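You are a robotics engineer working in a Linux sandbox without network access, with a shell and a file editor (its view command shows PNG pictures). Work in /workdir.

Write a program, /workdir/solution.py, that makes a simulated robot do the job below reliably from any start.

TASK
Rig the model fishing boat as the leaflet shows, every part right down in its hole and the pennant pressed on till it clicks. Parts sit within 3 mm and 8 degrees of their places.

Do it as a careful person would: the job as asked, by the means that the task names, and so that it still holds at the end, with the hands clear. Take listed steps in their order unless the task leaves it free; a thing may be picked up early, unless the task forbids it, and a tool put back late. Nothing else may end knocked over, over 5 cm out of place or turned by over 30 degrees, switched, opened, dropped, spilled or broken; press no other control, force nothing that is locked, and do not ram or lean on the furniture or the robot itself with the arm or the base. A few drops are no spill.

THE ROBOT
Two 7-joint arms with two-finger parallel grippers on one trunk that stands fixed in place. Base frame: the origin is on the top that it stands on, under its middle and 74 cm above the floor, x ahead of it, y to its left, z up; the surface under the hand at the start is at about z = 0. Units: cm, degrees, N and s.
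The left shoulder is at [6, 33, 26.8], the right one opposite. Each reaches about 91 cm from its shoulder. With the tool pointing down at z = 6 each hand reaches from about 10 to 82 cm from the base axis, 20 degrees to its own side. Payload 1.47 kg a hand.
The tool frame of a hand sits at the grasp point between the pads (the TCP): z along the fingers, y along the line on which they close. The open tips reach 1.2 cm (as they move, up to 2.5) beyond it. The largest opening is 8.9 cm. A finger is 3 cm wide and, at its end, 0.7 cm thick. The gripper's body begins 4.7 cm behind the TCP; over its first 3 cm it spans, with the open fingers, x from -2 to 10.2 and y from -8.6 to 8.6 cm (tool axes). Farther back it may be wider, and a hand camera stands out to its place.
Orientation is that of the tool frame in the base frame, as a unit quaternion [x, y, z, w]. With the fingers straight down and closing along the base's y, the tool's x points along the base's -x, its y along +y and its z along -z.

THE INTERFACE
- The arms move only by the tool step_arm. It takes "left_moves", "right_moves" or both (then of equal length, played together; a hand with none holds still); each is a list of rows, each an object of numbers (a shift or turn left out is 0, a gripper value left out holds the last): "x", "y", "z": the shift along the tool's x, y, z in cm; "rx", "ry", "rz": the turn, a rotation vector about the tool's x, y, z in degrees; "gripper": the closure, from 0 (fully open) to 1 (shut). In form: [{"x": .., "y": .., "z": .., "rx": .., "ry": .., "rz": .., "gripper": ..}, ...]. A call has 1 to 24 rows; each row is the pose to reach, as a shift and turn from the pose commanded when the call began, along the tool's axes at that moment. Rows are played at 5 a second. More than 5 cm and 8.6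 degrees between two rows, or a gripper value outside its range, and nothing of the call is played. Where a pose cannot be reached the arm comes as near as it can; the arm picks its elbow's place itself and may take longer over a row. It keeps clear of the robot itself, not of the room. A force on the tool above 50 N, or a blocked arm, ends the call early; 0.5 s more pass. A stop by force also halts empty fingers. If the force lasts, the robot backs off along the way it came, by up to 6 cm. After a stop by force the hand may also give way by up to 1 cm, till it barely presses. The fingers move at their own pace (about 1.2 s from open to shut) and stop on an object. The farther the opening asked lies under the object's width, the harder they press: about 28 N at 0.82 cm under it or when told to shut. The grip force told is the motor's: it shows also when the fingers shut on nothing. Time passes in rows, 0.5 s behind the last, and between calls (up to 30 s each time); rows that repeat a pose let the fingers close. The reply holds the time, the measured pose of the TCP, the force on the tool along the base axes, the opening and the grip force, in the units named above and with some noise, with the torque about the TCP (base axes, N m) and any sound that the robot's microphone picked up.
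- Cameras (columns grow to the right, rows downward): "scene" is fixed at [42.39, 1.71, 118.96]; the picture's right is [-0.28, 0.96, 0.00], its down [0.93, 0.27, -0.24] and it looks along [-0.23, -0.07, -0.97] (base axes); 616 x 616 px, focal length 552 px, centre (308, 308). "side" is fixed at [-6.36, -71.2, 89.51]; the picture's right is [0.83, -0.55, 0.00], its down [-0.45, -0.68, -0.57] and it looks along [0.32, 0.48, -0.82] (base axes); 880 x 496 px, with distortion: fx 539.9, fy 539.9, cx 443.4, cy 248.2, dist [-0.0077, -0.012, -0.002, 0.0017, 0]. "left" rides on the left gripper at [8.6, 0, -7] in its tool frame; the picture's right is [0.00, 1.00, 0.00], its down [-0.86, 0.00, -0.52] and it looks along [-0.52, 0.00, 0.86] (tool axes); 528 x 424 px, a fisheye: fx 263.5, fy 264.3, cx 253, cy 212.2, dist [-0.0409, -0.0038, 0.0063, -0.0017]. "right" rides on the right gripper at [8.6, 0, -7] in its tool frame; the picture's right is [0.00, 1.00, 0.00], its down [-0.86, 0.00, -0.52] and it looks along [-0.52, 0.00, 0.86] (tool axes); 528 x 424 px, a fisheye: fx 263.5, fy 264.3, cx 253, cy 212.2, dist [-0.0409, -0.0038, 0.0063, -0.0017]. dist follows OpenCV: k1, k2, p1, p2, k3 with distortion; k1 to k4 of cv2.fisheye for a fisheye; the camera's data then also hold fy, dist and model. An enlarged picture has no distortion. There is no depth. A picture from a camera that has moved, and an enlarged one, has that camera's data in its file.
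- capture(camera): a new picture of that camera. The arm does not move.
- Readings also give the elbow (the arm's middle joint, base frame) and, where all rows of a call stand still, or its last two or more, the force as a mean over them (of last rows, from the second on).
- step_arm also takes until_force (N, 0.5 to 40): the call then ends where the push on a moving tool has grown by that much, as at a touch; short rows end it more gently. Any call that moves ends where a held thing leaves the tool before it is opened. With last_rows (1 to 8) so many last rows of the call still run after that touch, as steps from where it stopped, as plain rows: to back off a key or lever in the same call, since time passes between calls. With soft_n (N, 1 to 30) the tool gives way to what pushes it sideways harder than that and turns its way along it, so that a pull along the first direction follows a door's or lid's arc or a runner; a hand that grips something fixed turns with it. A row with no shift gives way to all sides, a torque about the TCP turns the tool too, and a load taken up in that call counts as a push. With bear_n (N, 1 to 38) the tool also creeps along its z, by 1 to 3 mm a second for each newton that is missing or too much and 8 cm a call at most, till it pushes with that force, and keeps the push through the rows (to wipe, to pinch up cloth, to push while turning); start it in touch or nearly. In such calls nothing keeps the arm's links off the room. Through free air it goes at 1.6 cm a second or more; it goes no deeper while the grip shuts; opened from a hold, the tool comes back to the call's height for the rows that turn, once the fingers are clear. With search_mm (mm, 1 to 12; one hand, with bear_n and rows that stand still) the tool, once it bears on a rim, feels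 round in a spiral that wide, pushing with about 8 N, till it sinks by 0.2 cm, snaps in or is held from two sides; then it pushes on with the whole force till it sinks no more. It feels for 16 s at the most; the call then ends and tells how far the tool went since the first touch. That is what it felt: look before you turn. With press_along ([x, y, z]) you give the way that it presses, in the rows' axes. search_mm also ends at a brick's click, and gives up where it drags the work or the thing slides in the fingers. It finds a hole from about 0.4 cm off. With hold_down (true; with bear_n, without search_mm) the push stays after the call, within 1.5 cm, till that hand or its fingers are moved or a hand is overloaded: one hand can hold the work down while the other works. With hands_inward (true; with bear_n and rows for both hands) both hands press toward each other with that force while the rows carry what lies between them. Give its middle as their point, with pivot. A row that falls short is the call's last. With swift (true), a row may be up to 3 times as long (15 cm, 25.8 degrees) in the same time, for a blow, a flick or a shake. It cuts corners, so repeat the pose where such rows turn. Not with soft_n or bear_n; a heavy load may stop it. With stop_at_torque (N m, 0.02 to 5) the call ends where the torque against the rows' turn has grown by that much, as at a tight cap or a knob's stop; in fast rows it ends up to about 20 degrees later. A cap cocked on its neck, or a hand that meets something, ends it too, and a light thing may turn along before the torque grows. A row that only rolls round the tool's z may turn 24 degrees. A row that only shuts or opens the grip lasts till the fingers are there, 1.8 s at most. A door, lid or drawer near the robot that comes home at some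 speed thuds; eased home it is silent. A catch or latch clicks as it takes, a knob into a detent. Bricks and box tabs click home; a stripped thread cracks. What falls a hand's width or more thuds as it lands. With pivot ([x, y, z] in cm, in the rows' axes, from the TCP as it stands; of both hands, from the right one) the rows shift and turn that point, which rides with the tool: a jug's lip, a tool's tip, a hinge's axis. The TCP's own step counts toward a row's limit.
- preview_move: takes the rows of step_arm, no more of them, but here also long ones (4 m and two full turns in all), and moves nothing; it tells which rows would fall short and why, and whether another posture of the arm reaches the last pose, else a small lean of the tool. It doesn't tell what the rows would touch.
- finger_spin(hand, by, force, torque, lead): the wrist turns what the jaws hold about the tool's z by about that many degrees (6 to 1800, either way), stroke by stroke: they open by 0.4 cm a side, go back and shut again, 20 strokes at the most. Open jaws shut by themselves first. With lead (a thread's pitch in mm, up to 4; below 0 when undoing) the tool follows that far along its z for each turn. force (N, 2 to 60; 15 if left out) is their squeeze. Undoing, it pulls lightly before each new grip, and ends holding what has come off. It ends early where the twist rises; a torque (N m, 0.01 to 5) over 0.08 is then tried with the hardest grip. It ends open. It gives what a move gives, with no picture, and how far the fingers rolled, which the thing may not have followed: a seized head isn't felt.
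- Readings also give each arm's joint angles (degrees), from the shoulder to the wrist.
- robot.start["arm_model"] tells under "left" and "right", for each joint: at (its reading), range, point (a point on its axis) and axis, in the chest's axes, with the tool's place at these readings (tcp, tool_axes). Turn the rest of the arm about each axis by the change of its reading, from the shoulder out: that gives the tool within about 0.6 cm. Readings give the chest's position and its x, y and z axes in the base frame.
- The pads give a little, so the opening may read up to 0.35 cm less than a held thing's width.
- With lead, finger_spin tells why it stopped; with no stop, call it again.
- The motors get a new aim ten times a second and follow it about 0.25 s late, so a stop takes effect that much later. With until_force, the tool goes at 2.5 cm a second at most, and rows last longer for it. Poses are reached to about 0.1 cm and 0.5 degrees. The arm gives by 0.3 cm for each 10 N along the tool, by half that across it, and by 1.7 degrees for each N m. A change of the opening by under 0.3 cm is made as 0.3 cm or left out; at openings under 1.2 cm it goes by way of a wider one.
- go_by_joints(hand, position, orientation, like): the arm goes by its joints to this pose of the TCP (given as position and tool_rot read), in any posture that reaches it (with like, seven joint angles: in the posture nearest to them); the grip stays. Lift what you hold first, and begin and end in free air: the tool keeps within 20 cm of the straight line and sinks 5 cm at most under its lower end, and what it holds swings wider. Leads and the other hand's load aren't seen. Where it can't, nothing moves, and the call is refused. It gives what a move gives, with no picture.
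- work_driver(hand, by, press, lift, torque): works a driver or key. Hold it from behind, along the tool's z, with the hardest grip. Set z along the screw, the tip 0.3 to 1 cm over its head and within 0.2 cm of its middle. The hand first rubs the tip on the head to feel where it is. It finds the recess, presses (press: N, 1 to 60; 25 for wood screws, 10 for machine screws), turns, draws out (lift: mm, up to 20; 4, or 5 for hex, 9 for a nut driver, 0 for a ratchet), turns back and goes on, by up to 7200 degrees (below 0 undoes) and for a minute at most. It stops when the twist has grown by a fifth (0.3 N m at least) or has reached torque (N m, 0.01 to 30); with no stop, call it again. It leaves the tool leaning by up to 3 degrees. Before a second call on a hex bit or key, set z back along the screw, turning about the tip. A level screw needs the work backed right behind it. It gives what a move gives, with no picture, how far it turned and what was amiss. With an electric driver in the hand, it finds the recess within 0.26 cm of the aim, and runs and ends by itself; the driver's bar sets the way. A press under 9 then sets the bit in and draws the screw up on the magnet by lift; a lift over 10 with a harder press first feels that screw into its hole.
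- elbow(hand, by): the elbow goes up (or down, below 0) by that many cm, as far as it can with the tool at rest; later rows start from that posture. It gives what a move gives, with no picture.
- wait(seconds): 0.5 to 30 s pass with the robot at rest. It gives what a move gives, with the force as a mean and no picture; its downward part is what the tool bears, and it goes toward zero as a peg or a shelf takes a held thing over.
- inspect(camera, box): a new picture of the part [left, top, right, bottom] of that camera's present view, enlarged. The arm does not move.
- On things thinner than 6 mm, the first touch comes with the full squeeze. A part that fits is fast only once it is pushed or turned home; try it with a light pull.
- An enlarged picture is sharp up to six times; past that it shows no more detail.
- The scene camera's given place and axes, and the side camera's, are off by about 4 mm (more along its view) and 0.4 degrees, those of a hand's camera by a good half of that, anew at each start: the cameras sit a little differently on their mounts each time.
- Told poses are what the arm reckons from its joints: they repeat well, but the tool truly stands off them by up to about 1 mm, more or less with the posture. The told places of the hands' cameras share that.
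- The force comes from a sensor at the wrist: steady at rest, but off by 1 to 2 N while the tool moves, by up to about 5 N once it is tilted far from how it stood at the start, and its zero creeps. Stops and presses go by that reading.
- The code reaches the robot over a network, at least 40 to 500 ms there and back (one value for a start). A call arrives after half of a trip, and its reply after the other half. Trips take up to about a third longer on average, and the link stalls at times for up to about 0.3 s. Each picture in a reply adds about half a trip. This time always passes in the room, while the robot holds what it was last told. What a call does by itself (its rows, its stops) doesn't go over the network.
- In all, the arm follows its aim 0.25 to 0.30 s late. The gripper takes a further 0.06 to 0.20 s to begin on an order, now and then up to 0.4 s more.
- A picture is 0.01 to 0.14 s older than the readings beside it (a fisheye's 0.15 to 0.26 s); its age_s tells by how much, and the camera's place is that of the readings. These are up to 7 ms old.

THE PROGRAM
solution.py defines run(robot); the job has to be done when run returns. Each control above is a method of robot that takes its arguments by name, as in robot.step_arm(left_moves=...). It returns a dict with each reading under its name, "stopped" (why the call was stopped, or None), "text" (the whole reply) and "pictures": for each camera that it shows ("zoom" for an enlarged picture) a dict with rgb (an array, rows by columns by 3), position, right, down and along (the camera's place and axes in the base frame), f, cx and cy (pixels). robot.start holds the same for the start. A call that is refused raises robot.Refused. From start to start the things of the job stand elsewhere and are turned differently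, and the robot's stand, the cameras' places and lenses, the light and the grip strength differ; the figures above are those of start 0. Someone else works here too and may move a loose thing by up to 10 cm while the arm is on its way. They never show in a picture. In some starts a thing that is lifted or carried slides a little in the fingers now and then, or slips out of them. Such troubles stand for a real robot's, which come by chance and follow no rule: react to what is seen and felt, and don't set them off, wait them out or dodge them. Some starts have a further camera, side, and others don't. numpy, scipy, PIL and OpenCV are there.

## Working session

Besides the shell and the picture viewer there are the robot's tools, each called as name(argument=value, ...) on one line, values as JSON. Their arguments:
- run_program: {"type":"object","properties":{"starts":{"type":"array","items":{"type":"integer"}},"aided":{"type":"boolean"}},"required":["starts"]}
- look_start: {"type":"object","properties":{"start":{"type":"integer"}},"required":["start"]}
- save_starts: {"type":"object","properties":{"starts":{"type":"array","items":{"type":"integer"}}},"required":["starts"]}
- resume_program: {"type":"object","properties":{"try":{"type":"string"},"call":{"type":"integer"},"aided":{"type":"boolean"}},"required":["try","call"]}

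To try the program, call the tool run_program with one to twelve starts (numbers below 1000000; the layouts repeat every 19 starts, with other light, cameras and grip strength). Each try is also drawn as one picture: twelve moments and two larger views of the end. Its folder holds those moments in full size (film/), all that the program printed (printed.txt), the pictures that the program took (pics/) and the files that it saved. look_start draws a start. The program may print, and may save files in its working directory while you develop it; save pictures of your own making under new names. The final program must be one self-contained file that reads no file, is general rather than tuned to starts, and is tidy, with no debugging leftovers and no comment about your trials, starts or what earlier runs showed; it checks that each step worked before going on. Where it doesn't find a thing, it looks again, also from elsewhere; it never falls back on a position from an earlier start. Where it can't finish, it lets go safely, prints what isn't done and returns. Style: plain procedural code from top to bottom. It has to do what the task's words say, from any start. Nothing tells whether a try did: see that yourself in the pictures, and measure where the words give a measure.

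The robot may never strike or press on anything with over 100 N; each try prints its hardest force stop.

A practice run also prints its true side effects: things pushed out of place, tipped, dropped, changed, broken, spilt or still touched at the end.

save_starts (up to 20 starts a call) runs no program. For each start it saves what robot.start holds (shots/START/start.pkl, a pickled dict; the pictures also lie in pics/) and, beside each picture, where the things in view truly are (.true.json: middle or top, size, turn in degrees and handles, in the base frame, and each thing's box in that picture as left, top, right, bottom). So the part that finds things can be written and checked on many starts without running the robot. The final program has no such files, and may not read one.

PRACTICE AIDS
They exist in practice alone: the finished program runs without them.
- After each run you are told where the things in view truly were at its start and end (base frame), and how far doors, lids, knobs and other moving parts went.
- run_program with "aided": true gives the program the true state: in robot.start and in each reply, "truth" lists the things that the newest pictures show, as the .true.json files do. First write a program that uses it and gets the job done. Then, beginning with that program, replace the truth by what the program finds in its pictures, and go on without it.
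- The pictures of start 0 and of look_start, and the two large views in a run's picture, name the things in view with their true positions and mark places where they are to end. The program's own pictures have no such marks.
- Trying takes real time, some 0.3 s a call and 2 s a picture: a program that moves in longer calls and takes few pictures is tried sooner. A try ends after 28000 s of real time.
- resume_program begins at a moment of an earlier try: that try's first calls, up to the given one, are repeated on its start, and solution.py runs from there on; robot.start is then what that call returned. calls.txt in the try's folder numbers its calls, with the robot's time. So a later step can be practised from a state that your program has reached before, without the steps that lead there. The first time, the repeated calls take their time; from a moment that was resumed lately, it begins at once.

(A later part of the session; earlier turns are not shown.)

```bash
cd /workdir && cat src/e_vision.py
```

```text
# ---------------------------------------------------------------- matching shapes to pictures

EDGE_DIRECTIONS = 8
UPRIGHT = 0.04    # how much an upright match is favoured over a lying one
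GRID = np.array([pose((x, y, 0)) - pose() for x in range(-5, 6) for y in range(-5, 6)])    # level shifts of a pose
TINT = np.array([[1, -1, 0], [0, -1, 1], [1 / 3, 1 / 3, 1 / 3]], np.float32)
# Mean and spread of log(red / green), log(blue / green) and log(brightness / that of the table).
COLOURS = {
    "table": ((-0.11, -0.23, 0.0), (0.045, 0.05, 0.25)), "green": ((-0.23, -0.36, -0.18), (0.08, 0.06, 0.25)),
    "wood": ((0.3, -0.46, 0.22), (0.055, 0.07, 0.18)), "brown": ((0.41, -0.48, 0.0), (0.07, 0.09, 0.22)),
    "dark": ((0.38, -0.34, -0.45), (0.07, 0.12, 0.32)), "black": ((0.08, -0.14, -0.7), (0.11, 0.11, 0.32)),
    "white": ((0.09, -0.15, 0.45), (0.08, 0.08, 0.28)), "red": ((0.72, -0.3, -0.25), (0.11, 0.12, 0.25)),
    "juice": ((0.68, -0.52, -0.6), (0.18, 0.16, 0.25)), "yellow": ((0.35, -0.85, -0.1), (0.1, 0.17, 0.3)),
    "blue": ((-0.05, 0.42, -0.15), (0.13, 0.2, 0.3))}


def read_picture(hand, shot):
    """Prepare an enlarged picture: its true camera pose, its edges and what stands in its way."""
    told = Rotation.from_matrix(np.column_stack([shot["right"], shot["down"], shot["along"]])).as_matrix()
    arm = now[hand]
    arm["tool"] = tool = pose(shot["position"], told) @ inverse(CAMERA)
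    smooth = cv2.GaussianBlur(shot["rgb"].astype(np.float32), (0, 0), 1.0)
    slopes = np.array([cv2.Sobel(smooth, -1, 1, 0), cv2.Sobel(smooth, -1, 0, 1)]) / 8
    grain = np.percentile(np.sqrt((slopes[:, ::4, ::4] ** 2).sum((0, 3))), 35)
    return dict(smooth=smooth, slopes=slopes, faint=max(1.5, 2.5 * grain), f=shot["f"],
                centre=np.array([shot["cx"], shot["cy"]]) - 0.5, size=np.array(smooth.shape[1::-1]),
                camera=tool @ arm["camera"], tool=tool, hand=hand, distances=[],
                gripper={**gripper_poses("left"), **gripper_poses("right")})


def snap(hand, points, least=3.0):
    """An enlarged picture from the hand's camera that shows these points, and at least that many cm."""
    lens = now["robot"].start["pictures"][hand]
    seen = apply(inverse(now[hand]["tool"] @ now[hand]["camera"]), np.atleast_2d(points))
    seen = np.vstack([seen, seen.mean(0) + box(least, least, 0)])
    matrix = np.array([[lens["f"], 0, lens["cx"]], [0, lens["fy"], lens["cy"]], [0, 0, 1]])
    flat = seen[None, :, :2] / seen[None, :, 2:].clip(1)
    pixels = cv2.fisheye.distortPoints(flat, matrix, np.array(lens["dist"]))[0].clip((70, 20), (440, 370))
    middle, half = (pixels.min(0) + pixels.max(0)) / 2, (np.ptp(pixels, axis=0) / 2 + 8).clip(36, 160)
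    frame = np.r_[middle - half, middle + half].clip(0).astype(int).tolist()
    time.sleep(0.25)    # pictures are older than the readings, so the arm must have stood still a while
    return read_picture(hand, now["robot"].inspect(camera=hand, box=frame)["pictures"]["zoom"])


def project(picture, points):
    seen = apply(inverse(picture["camera"]), points)
    return seen[..., :2] / seen[..., 2:].clip(0.5) * picture["f"] + picture["centre"]


def sight(picture, pixels):
    """The directions in which the camera sees these pixels."""
    flat = (pixels - picture["centre"]) / picture["f"]
    return flat @ picture["camera"][:3, :2].T + picture["camera"][:3, 2]


def in_frame(picture, pixels, border=4):
    return ((pixels > border) & (pixels < picture["size"] - 1 - border)).all(-1)


def screens(picture, *but):
    """The poses of all that is known to stand in the picture, but for the things named."""
    things = {**places, **picture["gripper"]}
    for hand in HANDS:
        if now[hand]["holds"]:
            tool = picture["tool"] if hand == picture["hand"] else now[hand]["tool"]
            things[now[hand]["holds"]] = tool @ now[hand]["hold"]
    return {name: T for name, T in things.items() if name not in but}


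def first_hits(picture, things, targets):
    """For the line of sight to each target: the share of it at which it meets a thing, and that colour."""
    eye = picture["camera"][:3, 3]
    rays = unit(targets - eye)
    shares, colours = np.full(len(targets), np.inf), np.full(len(targets), "table", "U8")
    for name, T in things.items():
        body, back = SHAPES[kind(name)], inverse(T)
        middle = apply(T, body["middle"]) - eye
        near = np.flatnonzero(middle @ middle - (rays @ middle) ** 2 < body["radius"] ** 2)
        if len(near):
            hits = ray_hits(body, apply(back, eye), apply(back, targets[near]))
            nearer = hits.min(1) < shares[near]
            shares[near[nearer]] = hits.min(1)[nearer]
            colours[near[nearer]] = body["colours"][hits.argmin(1)[nearer]]
    return shares, colours


def view_of(picture, name, *with_it):
    """The picture made ready for matching one thing against all else that is known."""
    return dict(picture, body=SHAPES[kind(name)], screens=screens(picture, name, *with_it))


def colour_gains(view):
    """For each colour, at half size: how much better it explains each pixel than the known things do."""
    if "gains" not in view:
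        tints = np.log(view["smooth"][::2, ::2] + 8) @ TINT.T
        rows, columns = np.mgrid[2:view["size"][1]:6, 2:view["size"][0]:6]
        ends = view["camera"][:3, 3] + 50 * sight(view, np.column_stack([columns.ravel(), rows.ravel()]))
        expected = first_hits(view, view["screens"], ends)[1].reshape(rows.shape)
        casts = np.vstack([tints[1::3, 1::3][expected == colour] - mean for colour, (mean, _) in COLOURS.items()])
        casts = np.vstack([casts[abs(casts[:, :2]).max(1) < 0.14], [(0, 0, 4.7)] * 50])
        tints -= np.median(casts, axis=0)
        odds = {colour: -0.25 * (((tints - np.float32(mean)) / np.float32(spread)) ** 2).sum(2)
                for colour, (mean, spread) in COLOURS.items()}
        best = np.max(list(odds.values()), axis=0).clip(-3)
        likeness = {colour: np.exp(odd - best) for colour, odd in odds.items()}
        explained = np.zeros_like(best)
        for colour in np.unique(expected):
            around = cv2.dilate(np.float32(expected == colour), np.ones((3, 3)))
            explained = np.maximum(explained, cv2.resize(around, best.shape[::-1]) * likeness.get(colour, 1))
        view["gains"] = {colour: like - explained for colour, like in likeness.items()}
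    return view["gains"]


def edge_distances(view):
    """For each direction of an edge's normal: the distance from each pixel to the nearest such edge."""
    if not view["distances"]:
        gx, gy = view["slopes"]
        edges = cv2.Canny(np.int16(gx * 16), np.int16(gy * 16), view["faint"] * 10, view["faint"] * 20,
                          L2gradient=True) > 0
        doubled = np.arctan2((2 * gx * gy).sum(2), (gx * gx - gy * gy).sum(2))
        for direction in np.arange(EDGE_DIRECTIONS) * 2 * np.pi / EDGE_DIRECTIONS:
            others = np.ones(edges.shape, np.uint8)
            others[edges] = np.cos(doubled[edges] - direction) < 0.76
            view["distances"].append(cv2.distanceTransform(others, cv2.DIST_L2, 3).clip(0, 1000))
    return view["distances"]


def direction_bins(vectors):
    return np.round(np.arctan2(vectors[:, 1], vectors[:, 0]) / np.pi * EDGE_DIRECTIONS).astype(int) % EDGE_DIRECTIONS


def outline(view, T, spacing=0.1):
    """Points of the body at which the picture should show an edge, the edge's normal there, and their solids.

    Each direction gets the points of 12 cm of edges at most, so that short ends count beside long sides.
    """
    body, eye = view["body"], apply(inverse(T), view["camera"][:3, 3])
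    ends = body["corners"][body["ends"]]
    facing = np.einsum("ekj,ej->ek", body["normals"], eye - ends[:, 0])
    edges = np.flatnonzero((facing[:, 0] * facing[:, 1] < 0) & (body["colours"][body["owner"]] != "any"))
    lengths = np.linalg.norm(np.cross(ends[edges, 1] - ends[edges, 0], unit(ends[edges].mean(1) - eye)), axis=1)
    directions = direction_bins(np.diff(project(view, apply(T, ends[edges])), axis=1)[:, 0])
    stations = np.arange(spacing / 2, lengths.sum(), spacing)
    on = np.searchsorted(np.cumsum(lengths), stations)
    share = ((np.cumsum(lengths)[on] - stations) / lengths[on])[:, None]
    edges = edges[on]
    points = ends[edges, 0] * share + ends[edges, 1] * (1 - share)
    shown = in_frame(view, project(view, apply(T, points)))
    groups = [np.flatnonzero(shown & (directions[on] == direction)) for direction in range(EDGE_DIRECTIONS)]
    shown = np.concatenate([group[::int(len(group) * spacing / 12) + 1] for group in groups])
    points, edges = points[shown], edges[shown]
    outward = unit(np.cross(ends[edges, 1] - ends[edges, 0], points - eye))
    outward *= np.sign((outward * body["normals"][edges].sum(1)).sum(1))[:, None]
    pixel = outward * np.linalg.norm(points - eye, axis=1, keepdims=True) / view["f"]
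    own = body["owner"][edges]
    within, beside = ray_hits(body, eye, points - 0.6 * pixel), ray_hits(body, eye, points + 1.5 * pixel)
    keep = np.isfinite(within.min(1)) & (within.argmin(1) == own) & (beside.min(1) > 0.97)
    keep &= (beside.min(1) > 1.02) | (body["colours"][beside.argmin(1)] != body["colours"][own])
    hidden = first_hits(view, view["screens"], apply(T, np.vstack([points - 2 * pixel, points + 3 * pixel])))[0]
    keep &= hidden.reshape(2, -1).min(0) > 1 - 0.3 / np.linalg.norm(points - eye, axis=1)
    return points[keep], unit((outward[keep] @ T[:3, :3].T @ view["camera"][:3, :3])[:, :2]), own[keep]


def visible_dots(view, T, count=400):
    """Points of the body's surface that the picture should show, their colours and their shares of its view."""
    body, eye = view["body"], apply(inverse(T), view["camera"][:3, 3])
    dots, colours = body["dots"][:count], body["colours"][body["dot_owner"][:count]]
    facing = (body["dot_normals"][:count] * unit(eye - dots)).sum(1)
    keep = (facing > 0.15) & (colours != "any")
    keep[keep] = ray_hits(body, eye, dots[keep]).min(1) > 0.9999
    whole = facing[keep].sum()
    keep &= in_frame(view, project(view, apply(T, dots)))
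    keep[keep] = first_hits(view, view["screens"], apply(T, dots[keep]))[0] > 0.99
    return dots[keep], colours[keep], facing[keep] / max(whole, 1e-9)


def rate(view, T, poses, slack):
    """How well edges and colours in the view suit each of these poses near T, within the slack (cm)."""
    def values(image, points, shrink):
        pixels = project(view, points @ poses[:, :3, :3].transpose(0, 2, 1) + poses[:, None, :3, 3])
        return cv2.remap(image, np.float32(pixels / shrink), None, cv2.INTER_LINEAR, borderMode=cv2.BORDER_REPLICATE)

    scale = view["f"] / np.linalg.norm(apply(T, view["body"]["middle"]) - view["camera"][:3, 3])
    scores = np.zeros(len(poses))
    points, normals, _ = outline(view, T, 0.17)
    directions = direction_bins(normals)
    counts = np.bincount(directions, minlength=EDGE_DIRECTIONS)
    for direction in np.flatnonzero(counts):
        apart = values(edge_distances(view)[direction], points[directions == direction], 1)
        near = 1 / (1 + (apart / np.hypot(1.2, slack * scale)) ** 2)
        scores += near.mean(1) * counts[direction] ** 0.7 / ((counts ** 0.7).sum() + 5)
    dots, colours, shares = visible_dots(view, T)
    for colour in np.unique(colours):
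        scores += 0.5 * values(colour_gains(view)[colour], dots[colours == colour], 2) @ shares[colours == colour]
    return scores


def nearest_edges(picture, pixels, normals, reach):
    """Along each normal, the offset (pixels) to the likeliest edge and how clear that edge is."""
    offsets = np.arange(-reach - 1, reach + 2.0)
    grid = (pixels[:, None] + normals[:, None] * offsets[:, None]).astype(np.float32)
    gx, gy = (cv2.remap(slope, grid, None, cv2.INTER_LINEAR) for slope in picture["slopes"])
    nx, ny = normals.T[:, :, None, None]
    across, along = np.linalg.norm(gx * nx + gy * ny, axis=2), np.linalg.norm(gx * ny - gy * nx, axis=2)
    before, here, after = across[:, :-2], across[:, 1:-1], across[:, 2:]
    clear = ((here - 2 * along[:, 1:-1]).clip(0) / picture["faint"]) ** 2
    clear = clear / (clear + 1) * (here > before) * (here >= after)
    best = np.arange(len(pixels)), (clear * here ** 0.25 * np.exp(-(offsets[1:-1] / reach) ** 2)).argmax(1)
    fraction = (before - after)[best] / (2 * (before - 2 * here + after)[best] - 1e-9)
    return offsets[1:-1][best[1]] + fraction.clip(-1, 1), clear[best]


def refine(views, T, frame, play, change=np.zeros(6), reaches=(8, 5, 3, 2)):
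    """Pull the outline onto the edges in all the views; each solid may seem a little thicker or thinner.

    The play is the expected error of T along and about the frame's axes, the change a first guess at it.
    Gives the pose, and the share of the outline that then lies on an edge.
    """
    inner, solids = inverse(frame) @ T, np.eye(len(views[0]["body"]["solids"]))
    T, support = frame @ twist(change * play) @ inner, 0.0
    for reach in reaches:
        rows = []
        for view in views:
            points, normals, owners = outline(view, T)
            if len(points) < 10:
                continue
            points = apply(T, points)
            offsets, clear = nearest_edges(view, project(view, points), normals, reach)
            seen = apply(inverse(view["camera"]), points)
            scale = view["f"] / seen[:, 2:]
            pull = np.column_stack([normals, -(normals * seen[:, :2]).sum(1) / seen[:, 2]]) * scale
            pull = pull @ view["camera"][:3, :3].T @ frame[:3, :3]
            rates = np.hstack([pull, np.cross(apply(inverse(frame), points), pull)]) * play
            swells = solids[owners] * scale * 0.012
            rows.append(np.column_stack([offsets, clear, np.hypot(1.5, 0.03 * scale), rates, swells]))
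        if not rows:
            return T, 0.0
        rows = np.vstack(rows)
        (offsets, clear, noise), rates = rows[:, :3].T, rows[:, 3:]
        so_far, misses = np.r_[change, np.zeros(len(solids))], offsets
        for _ in range(5):
            weighted = rates.T * clear / noise ** 2 / (1 + (misses / np.maximum(reach / 3, noise / 2)) ** 2)
            update = np.linalg.solve(weighted @ rates + np.eye(len(so_far)), weighted @ offsets - so_far)
            misses = offsets - rates @ update
        change = change + update[:6]
        T = frame @ twist(change * play) @ inner
        support = np.mean(clear * (abs(misses) < noise))
    return T, support


def fit(views, T, frame, play):
    """The pose near T that suits the views best, and its support; frame and play as for refine."""
    chance, play = np.random.default_rng(0), np.asarray(play)
    inner = inverse(frame) @ T
    extent = max(play[:3].max(), play[3:].max() * views[0]["body"]["radius"])
    best = np.zeros((1, 6))
    for spread in (1.3, 0.4, 0.15, 0.05)[:2 + 2 * (extent > 0.25)]:
        changes = np.vstack([best, best[chance.integers(len(best), size=1200)] + spread * chance.normal(size=(1200, 6))])
        moves = np.tile(np.eye(4), (len(changes), 1, 1))
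        moves[:, :3, 3] = changes[:, :3] * play[:3]
        moves[:, :3, :3] = Rotation.from_rotvec(changes[:, 3:] * play[3:]).as_matrix()
        poses = frame @ moves @ inner
        scores = np.mean([rate(view, poses[0], poses, 0.25 * spread * extent) for view in views], axis=0)
        order = np.argsort(0.002 * (changes ** 2).sum(1) - scores)
        best = changes[order[:12]]
    results = [refine(views, T, frame, play, change) for change in (np.zeros(6), best[0])]
    return results[int(results[1][1] > results[0][1] + 0.01)]


def widening_fit(views, T, frame, play, wider_plays):
    """A fit within the play or, where that is poor, a clearly better one within the wider plays."""
    T, support = fit(views, T, frame, play)
    for number, wider in enumerate(wider_plays):
        if support < (0.72 if number else 0.86):
            other = fit(views, T, frame, wider)
            T, support = other if other[1] > support + 0.08 else (T, support)
    return T, support


def best_first(matches):
    return sorted(matches, key=lambda match: -match[0])


def likely_spots(view):
    """Spots (strength, pixel) at which the colours of the view's thing gather unexplained."""
    body, gains = view["body"], colour_gains(view)
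    blur = 0.07 * np.sqrt(body["area"]) * view["f"] / view["camera"][2, 3]
    colours, counts = np.unique(body["colours"][body["dot_owner"]], return_counts=True)
    shrink = max(1, int(blur / 2))
    heat = 0
    for colour, share in zip(colours, counts / counts.sum()):
        if colour != "any":
            gain = cv2.resize(gains[colour].clip(0), None, fx=1 / shrink, fy=1 / shrink, interpolation=cv2.INTER_AREA)
            inner, outer = (ndimage.gaussian_filter(gain, wide * blur / shrink, mode="constant") for wide in (1, 3))
            telling = 0.1 if colour in ("white", "black") else 1
            heat = heat + np.sqrt(telling * share * (inner - outer).clip(0))
    rows, columns = np.nonzero(heat == ndimage.maximum_filter(heat, int(4 * blur / shrink) | 1).clip(0.05))
    return zip(heat[rows, columns], np.column_stack([columns, rows]) * 2 * shrink + shrink - 1)


def best_rests(view, name, pixel, level):
    """The best matches (score, pose) of the thing resting at that level about that pixel."""
    body, eye, ray = view["body"], view["camera"][:3, 3], sight(view, pixel)
    pitch = 0.12 + 0.05 * body["radius"]
    shifts, matches = GRID * pitch, []
    for rest in rest_poses(name):
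        twins = len(same_turns(name, 12)) if abs(rest[2, 2]) > 0.99 else 1
        for yaw in range(0, 360 // twins, 12):
            T = pose(level * EZ, turn(EZ, yaw)) @ rest
            facing = (-body["dot_normals"][:400] @ T[:3, :3].T @ ray).clip(0)
            seen = apply(T, facing @ body["dots"][:400] / facing.sum())
            T = shifted(T, eye + ray * (seen[2] - eye[2]) / ray[2] - seen)
            scores = rate(view, T, T + shifts, pitch)
            matches.append((scores.max() + UPRIGHT * rest[2, 2], T + shifts[scores.argmax()]))
    results = []
    for _, T in best_first(matches)[:5]:
        frame = pose(apply(T, body["middle"]))
        reach = int(np.clip(1.5 * pitch * view["f"] / eye[2], 3, 16))
        T = refine([view], T, frame, (pitch, pitch, 0.005, 0.0005, 0.0005, 0.15), reaches=(reach, reach, 3, 2))[0]
        results.append((rate(view, T, T[None], 0.05)[0] + UPRIGHT * (T[2, 2] - 1), T))
    return results


def search(name, pictures, allowed, spots):
    """Matches (score, pose) of the thing at rest at the likeliest spots that are allowed, the best first."""
    seeds = []
    for picture in pictures:
        view, eye = view_of(picture, name), picture["camera"][:3, 3]
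        for heat, pixel in likely_spots(view):
            ray = sight(view, pixel)
            on_table = eye - ray * eye[2] / min(ray[2], -1e-3)
            if allowed(on_table):
                seeds.append((heat, view, pixel, on_table))
    matches = []
    for _, view, pixel, on_table in best_first(seeds)[:spots]:
        matches += best_rests(view, name, pixel, 0.0)
        for top in TOPS if name in SEATS else ():
            if np.isfinite(first_hits(view, {top: places[top]}, on_table[None])[0][0]):
                matches += best_rests(view, name, pixel, places[top][2, 3])
    apart, middle = [], SHAPES[kind(name)]["middle"]
    for score, T in best_first(matches):
        point = apply(T, middle)
        if allowed(point) and all(np.linalg.norm(point - apply(known, middle)) > 4 for _, known in apart):
            apart.append((score, T))
    return apart
```

```bash
cd /workdir && cat src/f_finding.py; cat sim.py; cat ss.sh sq.sh
```

```text
# ---------------------------------------------------------------- finding things

SURE = 0.55    # the share of a thing's outline that must lie on edges for it to count as seen
OVERVIEWS = (32.0, 22.0, 42.0)    # how far ahead the cameras stand for each look over the whole table


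def middle_of(name, T=None):
    return apply(places[name] if T is None else T, SHAPES[kind(name)]["middle"])


def corners_of(name, T=None):
    return apply(places[name] if T is None else T, SHAPES[kind(name)]["corners"])


def slot_of(name):
    rack, slot = SLOTS[name]
    return places[rack] @ slot


def seats_of(name, every=30):
    on, seat = SEATS[name]
    return [places[on] @ seat @ T for T in same_turns(name, every)]


def nearest_seat(name, T):
    return min(seats_of(name, 1), key=lambda seat: turn_angle(inverse(seat) @ T))


def in_slot(name):
    return name in places and is_near(places[name], slot_of(name), 1.5, 12)


def is_home(name):
    return name in places and is_near(places[name], nearest_seat(name, places[name]), 0.3, 7)


def note_place(name, T):
    """Note a thing's new pose, and that of the parts that stand on it."""
    riders = now["seated"] if name == "hull" else [part for part in SLOTS if SLOTS[part][0] == name and in_slot(part)]
    for part in riders:
        places[part] = T @ inverse(places[name]) @ places[part]
    places[name] = T


def look_from(eyes, target, hands=HANDS, alone=True):
    """Bring a hand's camera to the handiest of these points, facing the target; gives that hand."""
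    room, choices = room_without(), []
    for hand in hands:
        postures = []
        for eye in eyes:
            along = unit(np.subtract(target, eye))
            across = unit(np.cross(along, EX))
            for roll in range(0, 360, 30):
                axes = np.column_stack([np.cross(across, along), across, along]) @ turn(EZ, roll) @ turn(EY, 16)
                postures.append(postures_for(hand, pose(eye - axes @ CAMERA[:3, 3], axes)))
        postures = np.vstack(postures)
        costs = strain(postures) + abs(postures - now[hand]["posture"]).mean(1) / 200
        best = np.argsort(costs)[:300]
        if len(best):
            other_arm = standing_arm(OTHER[hand], PARKED) if alone else standing_arm(OTHER[hand]) + (0, 0, 0, 4)
            gaps = free_gaps(hand, postures[best], tool_balls(hand), room, other_arm)
            choices += [(costs[i], hand, postures[i]) for i in best[gaps > 3.5][:1]]
    if not choices:
        raise Trouble("no camera can be brought there")
    _, hand, posture = min(choices, key=lambda choice: choice[0])
    if alone:
        park(OTHER[hand])
    travel(hand, posture)
    return hand


def calibrate(hand):
    """Find how the hand's camera truly sits from where it shows the fingers."""
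    views = []
    for width, sides in ((2.0, (0,)), (WIDEST, (-5, 5))):
        set_opening(hand, width)
        for side in sides:
            picture = snap(hand, apply(now[hand]["tool"], (0.3, side, tip_reach(width) - 1.8)), 4.4)
            solids = [(colour, apply(inverse(picture["tool"]) @ T, points))
                      for name, T in gripper_poses(hand).items() for colour, points in SHAPES[kind(name)]["solids"]]
            views.append(dict(picture, camera=CAMERA, body=shape(*solids), screens={}))
    play = (0.25, 0.25, 0.5, 0.004, 0.004, 0.004)
    results = [refine(views, np.eye(4), CAMERA, play, np.r_[0, 0, depth, 0, 0, 0], (60, 40, 25, 15, 8, 5, 3))
               for depth in (-1.5, 0, 1.5)]
    T, support = max(results, key=lambda result: result[1])
    if support > SURE:
        now[hand]["camera"] = inverse(T) @ CAMERA


def overview(ahead):
    """Pictures from above along the whole work area."""
    pictures = []
    for hand, sides in (("right", (-15, -45)), ("left", (45, 15, 75))):
        for side in sides:
            look_from([np.array([ahead, side, 55.0])], (32, side, 0), [hand])
            if now[hand]["camera"] is CAMERA and not now[hand]["holds"]:
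                calibrate(hand)
            pictures.append(snap(hand, (32, side, 0), 57))
    return pictures


def find_leaflet(pictures):
    """Find the large white board that stands somewhere behind the hull; tells whether it is there."""
    views = [view_of(picture, "leaflet") for picture in pictures]
    matches = []
    for x, y, yaw in np.mgrid[42:54:11, -16:18:11, -20:25:4].reshape(3, -1).T:
        T = pose((x, places["hull"][1, 3] + y, 0), turn(EZ, yaw))
        scores = sum(rate(view, T, T + GRID, 0.6) for view in views)
        matches.append((scores.max(), T + GRID[scores.argmax()]))
    results = [refine(views, T, T, (1, 1, 0.01, 0.001, 0.001, 0.05), reaches=(12, 10, 8, 6, 4, 3))
               for _, T in best_first(matches)[:5]]
    T, support = max(results, key=lambda result: result[1])
    if support > 0.75:
        places["leaflet"] = T
    return support > 0.75


def on_table(point):
    return 0 < point[0] < 62


def in_work_area(point):
    """Whether a loose part may lie there: this side of the bottles and not behind the leaflet."""
    if "leaflet" in places:
        behind, aside, _ = apply(inverse(places["leaflet"]), point)
        if behind > 1 and abs(aside) < 21:
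            return False
    return -5 < point[0] < 75 and (places["clutter"][1, 3] - 8 if "clutter" in places else -80) < point[1] < 100


def match_at(name, pictures, T):
    """How well the thing suits the best of the pictures at about that pose."""
    poses = np.array([shifted(T, shift) for shift in np.mgrid[-0.3:0.31:0.3, -0.3:0.31:0.3, 0:1].reshape(3, -1).T])
    return max((rate(view_of(picture, name), T, poses, 0.15).max() for picture in pictures
                if in_frame(picture, project(picture, middle_of(name, T)))), default=0)


def find_top(name, pictures):
    """Find the hull or a rack, near where it stood if that is known; tells whether it is there."""
    old = places.get(name)
    matches = search(name, pictures, on_table, 12)
    if old is not None:
        matches = [(score + 0.25, T) for score, T in matches if is_near(T, old, 14, 181)]
    if not matches or matches[0][0] < 1:
        return False
    T = matches[0][1]
    twins = [T, T @ pose(axes=turn(EZ, 180))]
    if old is not None:
        T = min(twins, key=lambda twin: turn_angle(inverse(old) @ twin))
    elif name == "sail_rack":
        T = max(twins, key=lambda twin: sum(match_at(part, pictures, twin @ slot)
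                                            for part, (rack, slot) in SLOTS.items() if rack == name))
    note_place(name, T)
    return True


def take_stock():
    """Note where everything on the table stands."""
    places.update({"post": pose(), **{"foot " + hand: pose(now[hand]["shoulder"] * (1, 1, 0)) for hand in HANDS}})
    for ahead in OVERVIEWS:
        pictures = overview(ahead)
        if all(name in places or find_top(name, pictures) for name in TOPS) and find_leaflet(pictures):
            break
    else:
        raise Trouble("the hull, a rack or the leaflet is nowhere to be seen")
    places.update({name: slot_of(name) for name in SLOTS if name not in FITTINGS})
    bottles = [T for score, T in search("bottle", pictures, on_table, 14) if score > 0.72]
    places.update({f"bottle {number}": T for number, T in enumerate(bottles)})
    if bottles:
        places["clutter"] = pose(np.median(bottles, axis=0)[:3, 3])
    for name in FITTINGS:
        matches = [(match_at(name, pictures, slot_of(name)), slot_of(name))]
        places[name] = max(matches + search(name, pictures, in_work_area, 4), key=lambda match: match[0])[1]
    now["floor"] = 0.0


def open_views(name, target, distance):
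    """Points at that distance from which a thing at the target is in plain sight, slantwise from above."""
    others = {other: T for other, T in places.items() if other != name}
    eyes = target + distance * lathe([(0.4, 0.92)], sides=8)
    marks = target + box(3, 3, (0, 1))
    hidden = np.array([np.mean(first_hits(dict(camera=pose(eye)), others, marks)[0] < 0.98) for eye in eyes])
    return eyes[hidden <= np.sort(hidden)[2]]


def closer_match(hand, name, T, resting):
    """The match (score, pose) of a part in a close-up: at rest about T, or else more or less in a hole at T."""
    middle = middle_of(name, T)
    view = view_of(snap(hand, middle, 2.6 * SHAPES[kind(name)]["radius"] + 1), name)
    if resting:
        level = min((0, *(places[top][2, 3] for top in TOPS)), key=lambda z: abs(z - corners_of(name, T)[:, 2].min()))
        score, T = max(best_rests(view, name, project(view, middle), level), key=lambda match: match[0])
        askew = fit([view], T, pose(middle_of(name, T)), (0.2, 0.2, 0.2, 0.12, 0.12, 0.05))[0]
    else:
        askew = fit([view], shifted(T, STROKES[kind(name)] * EZ), T, (0.2, 0.2, 0.2, 0.06, 0.06, 0.05))[0]
        T = fit([view], T, T, (0.15, 0.15, 0.03, 0.02, 0.02, 0.05))[0]
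        score = rate(view, T, T[None], 0.05)[0] + 0.15
    askew_score = -np.inf if is_near(askew, T, 0.6, 5) else rate(view, askew, askew[None], 0.05)[0] - 0.08
    return max((score, T), (askew_score, askew), key=lambda match: match[0])


def confirm(name, target):
    """Look closely for a part about the target; tells whether it is there."""
    radius = SHAPES[kind(name)]["radius"]
    hand = look_from(open_views(name, target, 30 + radius), target)
    picture = snap(hand, target, 26 + 2 * radius)
    matches = [closer_match(hand, name, T, True) for score, T in search(name, [picture], in_work_area, 3) if score > 0.5]
    matches += [closer_match(hand, name, T, False) for T in (slot_of(name), seats_of(name)[0])
                if np.hypot(*(middle_of(name, T) - target)[:2]) < 5]
    score, T = max(matches, key=lambda match: match[0], default=(0, None))
    if score > 0.85:
        places[name] = T
    return score > 0.85


def locate(name):
    """Find a thing anew: first where it was seen last, then all over the table."""
    loose = name in SEATS and name not in now["seated"]
    if loose:
        places.pop(name, None)
        below = np.array([middle_of(name, now["lost"][name]) * (1, 1, 0)])
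        share = first_hits(dict(camera=pose(below[0] + 10 * EZ)), {top: places[top] for top in TOPS}, below)[0][0]
        if confirm(name, below[0] + (12 - 10 * min(share, 1)) * EZ):
            return
    for ahead in OVERVIEWS:
        pictures = overview(ahead)
        found = [find_top(top, pictures) for top in TOPS]
        if not loose and found[0]:
            return
        if loose:
            matches = [(match_at(name, pictures, T), T) for T in (slot_of(name), seats_of(name)[0])]
            matches += search(name, pictures, in_work_area, 8)
            if any(confirm(name, middle_of(name, T)) for _, T in best_first(matches)[:3]):
                return
    raise Trouble(f"the {name} is nowhere to be seen")


"""offline stand-in robot: python3 sim.py LAYOUT [drop=name,..] [move=name,..] [slide=name] [seed=n] [only=a,b] [quick=1]"""
import sys,os,pickle,glob,time as _t
os.environ['OMP_NUM_THREADS']='1'
import dev
from dev import np,cv2,Rotation,ConvexHull,pose,turn,apply,inverse,shifted,EZ,EY,EX,SHAPES,SEATS,SLOTS,kind,COLOURS,CAMERA,tip_reach,HANDS,unit,turn_angle
cv2.setNumThreads(1);np.seterr(divide='ignore')
MESH={}
def rgb_of(c):
    if c=='any':return np.array([70.,75,90])
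    a,b,m=COLOURS[c][0];g=4.7+m-(a+b)/3;return np.exp([g+a,g,g+b])-8
def mesh(k):
    if k not in MESH:
        o=[]
        for c,P in SHAPES[k]['solids']:
            for e in np.unique(np.round(ConvexHull(P).equations,4),axis=0):
                o.append((rgb_of(c),P[abs(P@e[:3]+e[3])<6e-3],e))
        MESH[k]=o
    return MESH[k]
def render(things,C,f,cx,cy,rng):
    S=1056;f*=2;cx*=2;cy*=2;im=np.empty((S,S,3),np.float32);im[:]=rgb_of('table');zb=np.full((S,S),1e9,np.float32)
    U=((np.arange(S)+.5-cx)/f).astype(np.float32);V=((np.arange(S)+.5-cy)/f).astype(np.float32)
    for n,T in things.items():
        if n=='clutter':continue
        M=inverse(C)@T;eye=inverse(M)[:3,3]
        for col,P,e in mesh(kind(n)):
            if e[:3]@eye+e[3]<=0 or len(P)<3:continue
            Q=apply(M,P)
            if Q[:,2].min()<1:continue
            u=Q[:,:2]/Q[:,2:]*f+(cx-.5,cy-.5);lo=np.floor(u.min(0)).clip(0,S).astype(int);hi=(np.ceil(u.max(0))+1).clip(0,S).astype(int)
            if (hi<=lo).any():continue
            m=np.zeros((hi[1]-lo[1],hi[0]-lo[0]),np.uint8);cv2.fillConvexPoly(m,cv2.convexHull(np.int32((u-lo)*16)),1,shift=4)
            N=M[:3,:3]@e[:3];z=(np.float32(N@Q[0])/(np.float32(N[0])*U[None,lo[0]:hi[0]]+np.float32(N[1])*V[lo[1]:hi[1],None]+np.float32(N[2]))).clip(Q[:,2].min(),Q[:,2].max())
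            w=np.s_[lo[1]:hi[1],lo[0]:hi[0]];m=(m>0)&(z<zb[w]);zb[w][m]=z[m];im[w][m]=col*(.85+.17*(T[:3,:3]@e[:3])@(.3,.2,.93))
    im=cv2.GaussianBlur(cv2.resize(im,(528,528),interpolation=cv2.INTER_AREA),(0,0),.8)
    return np.uint8((im+rng.normal(size=(528,528,1))*1.5).clip(0,255))
class Sim:
    class Refused(Exception):pass
    def __init__(s,l,o):
        import tp
        s.o=o;s.rng=np.random.default_rng(int(o.get('seed',[0])[0])*100+l);tp.setup(l);s.W=dict(dev.places);s.W.update(dev.truth(l))
        s.start=dev.Fake(l).start;s.q={h:np.array(s.start[h+'_joint angles']) for h in HANDS};s.w={h:8.87 for h in HANDS};s.held=None;s.n=0;s.bumps=set()
        s.T={h:dev.tool_at(h,s.q[h]) for h in HANDS};s.start.update(s.reply());s.rest=set()
    def world(s):
        W=dict(s.W)
        if s.held:W[s.held[1]]=s.T[s.held[0]]@s.held[2]
        return W
    def reply(s,stopped=None,text=''):
        s.n+=1;r=dict(stopped=stopped,text=text,clock=s.n,**({'heard':'snap'} if 'snap' in text else {}))
        for h in HANDS:r.update({h+'_position':s.T[h][:3,3].round(2).tolist(),h+'_tool_rot':Rotation.from_matrix(s.T[h][:3,:3]).as_quat().round(4).tolist(),h+'_joint angles':s.q[h].round(1).tolist(),h+'_grip_width':round(s.w[h],2),h+'_wrist_force':[0,0,0],h+'_ft_torque':[0,0,0]})
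        return r
    def check(s,h,fine=True):
        B=dev.fine_hand(s.w[h]);C=apply(s.T[h],B[:,:3]);R=np.where(B[:,3]>1,B[:,3]-.4,B[:,3]-.05)
        if s.held and s.held[0]==h:
            P=apply(s.T[h]@s.held[2],SHAPES[kind(s.held[1])]['crust'][::2]);C=np.vstack([C,P]);R=np.r_[R,np.full(len(P),-.12)]
        if (C[:,2]-R).min()<0:s.bump(h,'table')
        o=dev.OTHER[h];W={**(s.world() if s.held and s.held[0]==o else s.W),**{f'finger {a}':s.T[o]@pose(axes=turn(EZ,a))@pose((0,s.w[o]/2,tip_reach(s.w[o])-.1)) for a in(0,180)}}
        for n,T in W.items():
            b=SHAPES[kind(n)];Q=apply(inverse(T),C);k=np.linalg.norm(Q-b['middle'],axis=1)<b['radius']+R
            if n in dev.TOPS or (s.held and n==SEATS[s.held[1]][0]):k&=R>0
            if k.any():
                d=np.maximum.reduceat(Q[k]@b['planes'][:,:3].T+b['planes'][:,3],b['first_plane'],axis=1).min(1)
                d=np.where(d>0,np.maximum(d,dev.room_of(n)['tree'].query(Q[k])[0]-.1),d)
                if (d<R[k]-.03).any():s.bump(h,n)
    def bump(s,h,n):
        if (n,s.n) not in s.bumps:print('  !!BUMP',h,n,'holding',s.held and s.held[1])
        s.bumps.add((n,s.n))
    def scatter(s,n,T,rests,reach):
        b=SHAPES[kind(n)];tree=dev.cKDTree(np.vstack([apply(A,SHAPES[kind(k)]['crust'])[:,:2] for k,A in s.W.items() if k!=n and not(n=='hull' and k in s.rest)]))
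        for i in range(3000):
            d=np.r_[s.rng.uniform(-1,1,2)*(reach+i/100*bool(rests)),0]
            A=pose(apply(T,b['middle'])*(1,1,0)+d,turn(EZ,s.rng.uniform(0,360)))@rests[s.rng.integers(len(rests))] if rests else shifted(T,d)@pose(axes=turn(EZ,s.rng.normal()*8))
            if tree.query(apply(A,b['crust'])[:,:2])[0].min()>.8 and apply(A,b['middle'])[0]>8:
                for k in [n]+(list(s.rest) if n=='hull' else []):s.W[k]=A@inverse(T)@s.W.get(k,T)
                print('  !!PUT',n,A[:3,3],A[2,:3]);return
    def trouble(s,k,n):
        if kind(n) in s.o.get(k,[]):s.o[k].remove(kind(n));return True
    def go_by_joints(s,hand,position,orientation,like):
        q0=s.q[hand]
        for t in np.linspace(0,1,12):s.q[hand]=q0+(np.array(like)-q0)*t;s.T[hand]=dev.tool_at(hand,s.q[hand]);s.check(hand)
        for n in list(s.W):
            if np.linalg.norm(s.W[n][:3,3]-position)<16 and (n!='hull' or len(s.rest)>2) and s.trouble('move',n):s.scatter(n,s.W[n],None if n=='hull' else [T for T in dev.rest_poses(n) if T[2,2]>.9] or dev.rest_poses(n),7)
        if s.held and s.held[0]==hand:
            n=s.held[1]
            if s.trouble('slide',n):
                P=pose((0,0,1.5));d=s.T[hand][2,:3]*(-.35,0,-.35);s.held[2]=P@pose(d,turn(EY,s.rng.normal()*5))@inverse(P)@s.held[2];print('  !!SLID')
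            elif s.trouble('drop',n):
                T=s.world()[n];s.held=None;s.w[hand]=0.;s.scatter(n,T,dev.rest_poses(n),8);return s.reply('stopped: the held thing left the tool')
        return s.reply()
    def grip(s,h,w):
        if s.held and s.held[0]==h:
            if w>s.w[h]:
                n=s.held[1];T=s.W[n]=s.world()[n];s.held=None;on,seat=SEATS[n];off=inverse(s.W[on]@seat)@T
                if np.linalg.norm(off[:3,3])<1:s.rest.add(n);s.W[n]=pose((s.W[on]@seat)[:3,3],T[:3,:3])
            return
        for n,T in s.world().items():
            if n in SEATS and w<s.w[h]:
                Q=apply(inverse(s.T[h])@T,np.vstack([SHAPES[kind(n)]['dots'],SHAPES[kind(n)]['corners']]));Q=Q[(abs(Q[:,0])<1.5)&(Q[:,2]>-1.2)&(Q[:,2]<2.5)&(abs(Q[:,1])<s.w[h]/2)]
                if len(Q) and np.ptp(Q[:,1])>w:
                    s.w[h]=np.ptp(Q[:,1]);s.held=[h,n,shifted(inverse(s.T[h])@s.W.pop(n,T),-EY*(Q[:,1].max()+Q[:,1].min())/2)];s.rest.discard(n);return
        s.w[h]=w
    def step_arm(s,left_moves=None,right_moves=None,**k):
        h='left' if left_moves else 'right';T0=s.T[h];rows=left_moves or right_moves;assert len(rows)<=24
        for r in rows:
            T=T0@pose([r.get(a,0) for a in 'xyz'],turn([r.get('r'+a,0) for a in 'xyz'],1))
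            if np.linalg.norm(T[:3,3]-s.T[h][:3,3])>5 or turn_angle(inverse(T)@s.T[h])>8.6:raise s.Refused('row too long')
            q=dev.follow(h,s.q[h],[T])
            if q is None:print('  !!SHORT');return s.reply(text='short')
            s.q[h]=q[0];down=T[2,3]<s.T[h][2,3];s.T[h]=T
            if s.held and s.held[0]==h and down:
                n=s.held[1];A=s.world()[n];on,seat=SEATS[n];off=(inverse(s.W[on]@seat)@A)[:3,3]
                low=off[2]-(np.hypot(*off[:2])>.13)*dev.STROKES[kind(n)] if np.hypot(*off[:2])<2 else apply(A,SHAPES[kind(n)]['corners'])[:,2].min()
                if low<0:s.T[h]=shifted(T,-low*EZ);return s.reply('stopped: the force on the tool changed by as much as was asked')
            if not s.held and down and s.w[h]<.1:
                o=apply(inverse(s.W['pennant'])@T,(0,0,2.53))
                if np.hypot(*o[:2])<.7 and 0<o[2]<1.9:s.T[h]=shifted(T,(1.9-o[2])*EZ);return s.reply('force' if k else None,'heard: snap'*(not k and s.rng.random()<.3))
            s.check(h)
            if 'gripper' in r:s.grip(h,8.87*(1-r['gripper']))
        return s.reply()
    def wait(s,seconds):return s.reply()
    def inspect(s,camera,box):
        L=s.start['pictures'][camera];K=np.array([[L['f'],0,L['cx']],[0,L['fy'],L['cy']],[0,0,1]]);l,t,r,b=box;assert 0<=l<r and 0<=t<b
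        P=cv2.fisheye.undistortPoints(np.array([[(x,y) for x in(l,(l+r)/2,r) for y in(t,(t+b)/2,b)]],float),K,np.array(L['dist']))[0]
        f=528/np.ptp(P,axis=0).max();c=264-f*(P.min(0)+P.max(0))/2;T=s.T[camera];C=T@CAMERA;F=pose((0,s.w[camera]/2,tip_reach(s.w[camera])))
        rgb=render({**s.world(),**{f'finger {h} {a}':s.T[h]@pose(axes=turn(EZ,a))@pose((0,s.w[h]/2,tip_reach(s.w[h])-.1)) for h in HANDS for a in(0,180)},'palm':s.T[dev.OTHER[camera]]},C@pose((.1,-.15,.3)),f,*c,s.rng)
        return dict(s.reply(),pictures=dict(zoom=dict(rgb=rgb,position=C[:3,3],right=C[:3,0],down=C[:3,1],along=C[:3,2],f=f,cx=c[0],cy=c[1])))
if __name__=='__main__':
    l=int(sys.argv[1]);o={a.split('=')[0]:a.split('=')[1].split(',') for a in sys.argv[2:]}
    R=Sim(l,o);G={'__name__':'sol'};exec(compile(open('solution.py').read(),'/workdir/solution.py','exec'),G);_t.sleep=lambda x:0
    os.makedirs(f'runs/sim{l}',exist_ok=True);P0=dict(R.W)
    if 'only' in o:
        first=list(map(kind,SEATS)).index(o['only'][0]);inst=G['install'];done=list(SEATS)[:first]
        for n in done:R.W[n]=P0[n]=R.W[SEATS[n][0]]@SEATS[n][1];R.rest.add(n)
        G['install']=lambda n:inst(n) if kind(n) in o['only'] else None
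        ov=G['overview'];G['overview']=lambda *a:ov(*a) if G['places'] else [];G['final_check']=lambda:[]
        def stock():G['places'].update(P0);G['now']['floor']=0;G['now']['seated']+=done
        G['take_stock']=stock
    os.chdir(f'runs/sim{l}');G['run'](R)
    print('RESULT',l,'missing',[n for n in SEATS if n not in R.rest and ('only' not in o or kind(n) in o['only'])],'bumps',len(R.bumps),'calls',R.n)
# ss.sh "args1" "args2" : two offline sims, short report
i=0; for a in "$@"; do i=$((i+1)); timeout 560 python3 sim.py $a > /tmp/s$i.txt 2>&1 & done; wait
i=0; for a in "$@"; do i=$((i+1)); echo "== $a"; grep -i 'trouble\|RESULT\|!!\|Error\|rigged\|Not done\|File' /tmp/s$i.txt | uniq -c | cut -c5-110 | head -30; done
# sq.sh RUN.START [regex [lines [width]]]: terse log
python3 sm.py $1 "${2:-.}" ${3:-40} 900 | grep -v 'no camera can be brought there.$' | sed 's/ lean / /g; s/ SEAT [-.,0-9]* r[-0-9,]*/ OK/g; s/\[[0-9]*s\]//; s/Trouble: no camera can be brought there./nocam/; s/\( REFUSED\)\+/ REF/g' | cut -c1-${4:-230}
```

```bash
cd /workdir && grep -v "^  fit\|^$" /tmp/s2.txt | cut -c1-150 | grep -v "^  #.* go_b" | sed -n 1,110p
```

```text
  #1 t2 step l [40.28, 22.71, 40.0] F[0, 0, 0] w8.87   
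  #2 t3 step r [44.36, -13.16, 40.0] F[0, 0, 0] w8.87   
> install rudder [0s]
  PLAN rudder left 3.6  lean 0 0 w 3.4 tcp [-1.1  -0.    2.99] x [-0. -1. -0.] to [0, 0, 9]
> take rudder [2s]
  #3 t4 step l [40.28, 22.71, 40.0] F[0, 0, 0] w5.2   
  #13 t14 step l [17.32, 45.59, 10.04] F[0, 0, 0] w5.2 {'until_force': 6}  
  #15 t16 step l [17.16, 45.65, 10.31] F[0, 0, 0] w5.2 {'until_force': 6}  
  #16 t17 step l [17.16, 45.65, 10.31] F[0, 0, 0] w3.4   
  #17 t18 step l [17.16, 45.66, 20.81] F[0, 0, 0] w3.4 {'until_force': 20}  
> insert left [4s]
  !!PUT rudder [13.46 57.98  3.16] [ 0.95 -0.   -0.3 ]
Trouble: the rudder has slipped out.
> locate rudder [4s]
> confirm rudder [4s]
  search rudder [2] [(1.03, [13.2, 55.5, 1.9], -0.3)]
  CLOSER rudder True p3 1.17 [13.36 57.97  3.16] [ 0.95  0.   -0.3 ]
  PLAN rudder left 4.5  lean 18 - w 0.5 tcp [-1.29  0.   -5.  ] x [-0.  0.  1.] to [0, 0, 9]
> take rudder [8s]
  #24 t25 step l [15.07, 60.32, 28.63] F[0, 0, 0] w2.3   
  #28 t29 step l [13.07, 52.96, 3.77] F[0, 0, 0] w2.3 {'until_force': 6}  
  #30 t31 step l [13.07, 52.96, 3.77] F[0, 0, 0] w0.5   
  #31 t32 step l [13.07, 52.96, 8.27] F[0, 0, 0] w0.5 {'until_force': 20}  
  PLAN rudder right 3.5 PASS lean 15 - w 1.2 tcp [-1.13  0.    1.81] x [ 0.97 -0.    0.26] to [0, 0, 9]
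> take rudder [31s]
  #37 t38 step r [24.74, -77.5, 44.66] F[0, 0, 0] w3.0   
  #43 t44 step r [31.9, -0.47, 43.02] F[0, 0, 0] w3.0 {'until_force': 6}  
  #45 t46 step r [31.9, -0.43, 43.19] F[0, 0, 0] w3.0 {'until_force': 6}  
  #46 t47 step r [31.9, -0.43, 43.19] F[0, 0, 0] w1.2   
  !!BUMP left rudder holding rudder
  #47 t48 step l [32.0, -0.19, 36.1] F[0, 0, 0] w1.4   
  #48 t49 step l [32.0, 5.81, 36.1] F[0, 0, 0] w1.4 {'until_force': 20}  
  PLAN rudder left 2.8 PASS lean 31 - w 3.06 tcp [-3.07 -0.98 -5.08] x [-0.   -0.26 -0.97] to [0, 0, 9]
> take rudder [42s]
  #53 t54 step l [24.74, 77.48, 44.66] F[0, 0, 0] w4.86   
  #57 t58 step l [35.32, 4.66, 30.04] F[0, 0, 0] w4.86 {'until_force': 6}  
  #59 t60 step l [35.35, 4.87, 30.03] F[0, 0, 0] w4.86 {'until_force': 6}  
  #60 t61 step l [35.35, 4.87, 30.03] F[0, 0, 0] w3.06   
  #61 t62 step r [31.79, -0.63, 33.63] F[0, 0, 0] w2.1   
  #62 t63 step r [31.79, -5.94, 38.93] F[0, 0, 0] w2.1 {'until_force': 20}  
  PLAN rudder right 5.0 PASS lean 73 30 w 3.4 tcp [-1.1   0.18  3.21] x [-0.   -0.87  0.5 ] to [0, 0, 9]
> take rudder [53s]
  #67 t68 step r [24.74, -77.5, 44.66] F[0, 0, 0] w5.2   
  #71 t72 step r [33.8, -1.36, 34.39] F[0, 0, 0] w5.2 {'until_force': 6}  
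  #73 t74 step r [33.8, -1.36, 34.39] F[0, 0, 0] w3.4   
  !!BUMP left rudder holding rudder
  #74 t75 step l [29.13, 3.58, 28.57] F[0, 0, 0] w3.96   
  #75 t76 step l [29.13, 6.76, 31.76] F[0, 0, 0] w3.96 {'until_force': 20}  
> insert right [54s]
  #83 t84 step r [37.82, 19.77, 14.42] F[0, 0, 0] w3.4 {'until_force': 6}  
  #86 t87 step r [37.82, 19.77, 13.2] F[0, 0, 0] w3.4 {'until_force': 6}  
  #87 t88 step r [37.82, 19.77, 11.52] F[0, 0, 0] w3.4 {'until_force': 8} stopped: FORCE 
  OFF 8 [ 0. -0.] [ 0.   -0.   -0.03] [ 0. -0.  0.]
  #89 t90 step r [37.82, 19.77, 11.52] F[0, 0, 0] w4.3   
  #91 t92 step r [39.45, 17.25, 16.72] F[0, 0, 0] w4.3 {'until_force': 20}  
  SEAT rudder True [ 0.    0.01 -0.01] [0.1 0.2 0.1]
> install tiller [59s]
  PLAN tiller left 1.2  lean 0 0 w 1.8 tcp [ 0.  -0.   3.1] x [ 1. -0. -0.] to [0, 0, 9]
> take tiller [60s]
  #93 t94 step l [24.74, 77.48, 44.66] F[0, 0, 0] w3.6   
  #103 t104 step l [23.0, -21.33, 5.59] F[0, 0, 0] w3.6 {'until_force': 6}  
  #105 t106 step l [23.02, -21.47, 5.81] F[0, 0, 0] w3.6 {'until_force': 6}  
  #106 t107 step l [23.02, -21.47, 5.81] F[0, 0, 0] w1.77   
  #107 t108 step l [23.02, -21.47, 11.81] F[0, 0, 0] w1.77 {'until_force': 20}  
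> insert left [61s]
  !!PUT tiller [39.99 24.25  0.89] [ 1. -0.  0.]
Trouble: the tiller has slipped out.
> locate tiller [61s]
> confirm tiller [61s]
  search tiller [24] [(0.94, [39.5, 24.4, 2.9], 0.0), (0.15, [39.2, 62.2, 2.9], 0.0), (-0.02, [38.7, 55.3, 0.7], 0.0)]
  CLOSER tiller True p25 1.09 [38.86 24.58  0.89] [ 1.  0. -0.]
  CLOSER tiller False p26 -0.06 [38.08 20.45  9.5 ] [-0.01 -0.    1.  ]
  PLAN tiller right 3.7  lean 0 - w 1.18 tcp [ 4.69 -0.    0.65] x [-0. -1.  0.] to [0, 0, 9]
> take tiller [69s]
  #113 t114 step r [24.74, -77.5, 44.66] F[0, 0, 0] w2.98   
  #121 t122 step r [39.23, 24.32, 5.66] F[0, 0, 0] w2.98 {'until_force': 6}  
  #123 t124 step r [39.26, 24.42, 5.88] F[0, 0, 0] w2.98 {'until_force': 6}  
  #124 t125 step r [39.26, 24.42, 5.88] F[0, 0, 0] w1.18   
  #125 t126 step r [39.26, 24.42, 20.88] F[0, 0, 0] w1.18 {'until_force': 20}  
  PLAN tiller left 1.0 PASS lean 0 0 w 1.8 tcp [-0.    0.    1.85] x [-1.  0. -0.] to [0, 0, 9]
> take tiller [72s]
  #128 t129 step l [24.74, 77.48, 44.66] F[0, 0, 0] w3.6   
  #132 t133 step l [31.88, 0.12, 33.9] F[0, 0, 0] w3.6 {'until_force': 6}  
  #134 t135 step l [31.88, 0.28, 34.2] F[0, 0, 0] w3.6 {'until_force': 6}  
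  #135 t136 step l [31.88, 0.28, 34.2] F[0, 0, 0] w1.79   
  #136 t137 step r [31.99, -4.7, 32.7] F[0, 0, 0] w2.08   
  #137 t138 step r [31.99, -10.7, 32.7] F[0, 0, 0] w2.08 {'until_force': 20}  
> insert left [73s]
  #143 t144 step l [38.45, 20.56, 14.33] F[0, 0, 0] w1.79 {'until_force': 6}  
  #146 t147 step l [38.46, 20.57, 13.09] F[0, 0, 0] w1.79 {'until_force': 6}  
  #147 t148 step l [38.46, 20.57, 10.73] F[0, 0, 0] w1.79 {'until_force': 8}  
  OFF 8 [-0. -0.] [ 0.   -0.01 -0.61] [-0. -0. -0.]
  #149 t150 step l [38.46, 20.57, 10.73] F[0, 0, 0] w2.69   
  #151 t152 step l [38.44, 20.57, 16.73] F[0, 0, 0] w2.69 {'until_force': 20}  
  SEAT tiller False [-0.01 -0.02 -1.26] [-0.4 -1.8  0. ]
  PLAN tiller right 1.2  lean 13 15 w 1.8 tcp [-0.58  0.    2.66] x [-0.97  0.    0.26] to [0, 0, 9]
> take tiller [78s]
  #153 t154 step r [24.74, -77.5, 44.66] F[0, 0, 0] w3.6   
  #159 t160 step r [38.88, 20.94, 10.9] F[0, 0, 0] w3.6 {'until_force': 6}  
  !!BUMP right tiller holding rudder
  #161 t162 step r [38.88, 20.94, 10.9] F[0, 0, 0] w1.21   
  !!BUMP right tiller holding rudder
  !!BUMP right rudder holding None
  #162 t163 step r [38.88, 20.94, 10.9] F[0, 0, 0] w2.7   
Trouble: the fingers have not got the tiller.
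  #163 t164 step r [37.59, 20.05, 16.69] F[0, 0, 0] w2.7 {'until_force': 20}  
> locate tiller [80s]
> confirm tiller [80s]
  search tiller [41] [(0.29, [30.6, 36.1, 5.3], 0.0), (0.25, [36.3, 19.5, 9.0], 0.0), (0.24, [40.5, 20.6, 0.7], 0.0)]
  CLOSER tiller False p42 0.51 [37.85 20.6   9.52] [-0.02  0.02  1.  ]
```

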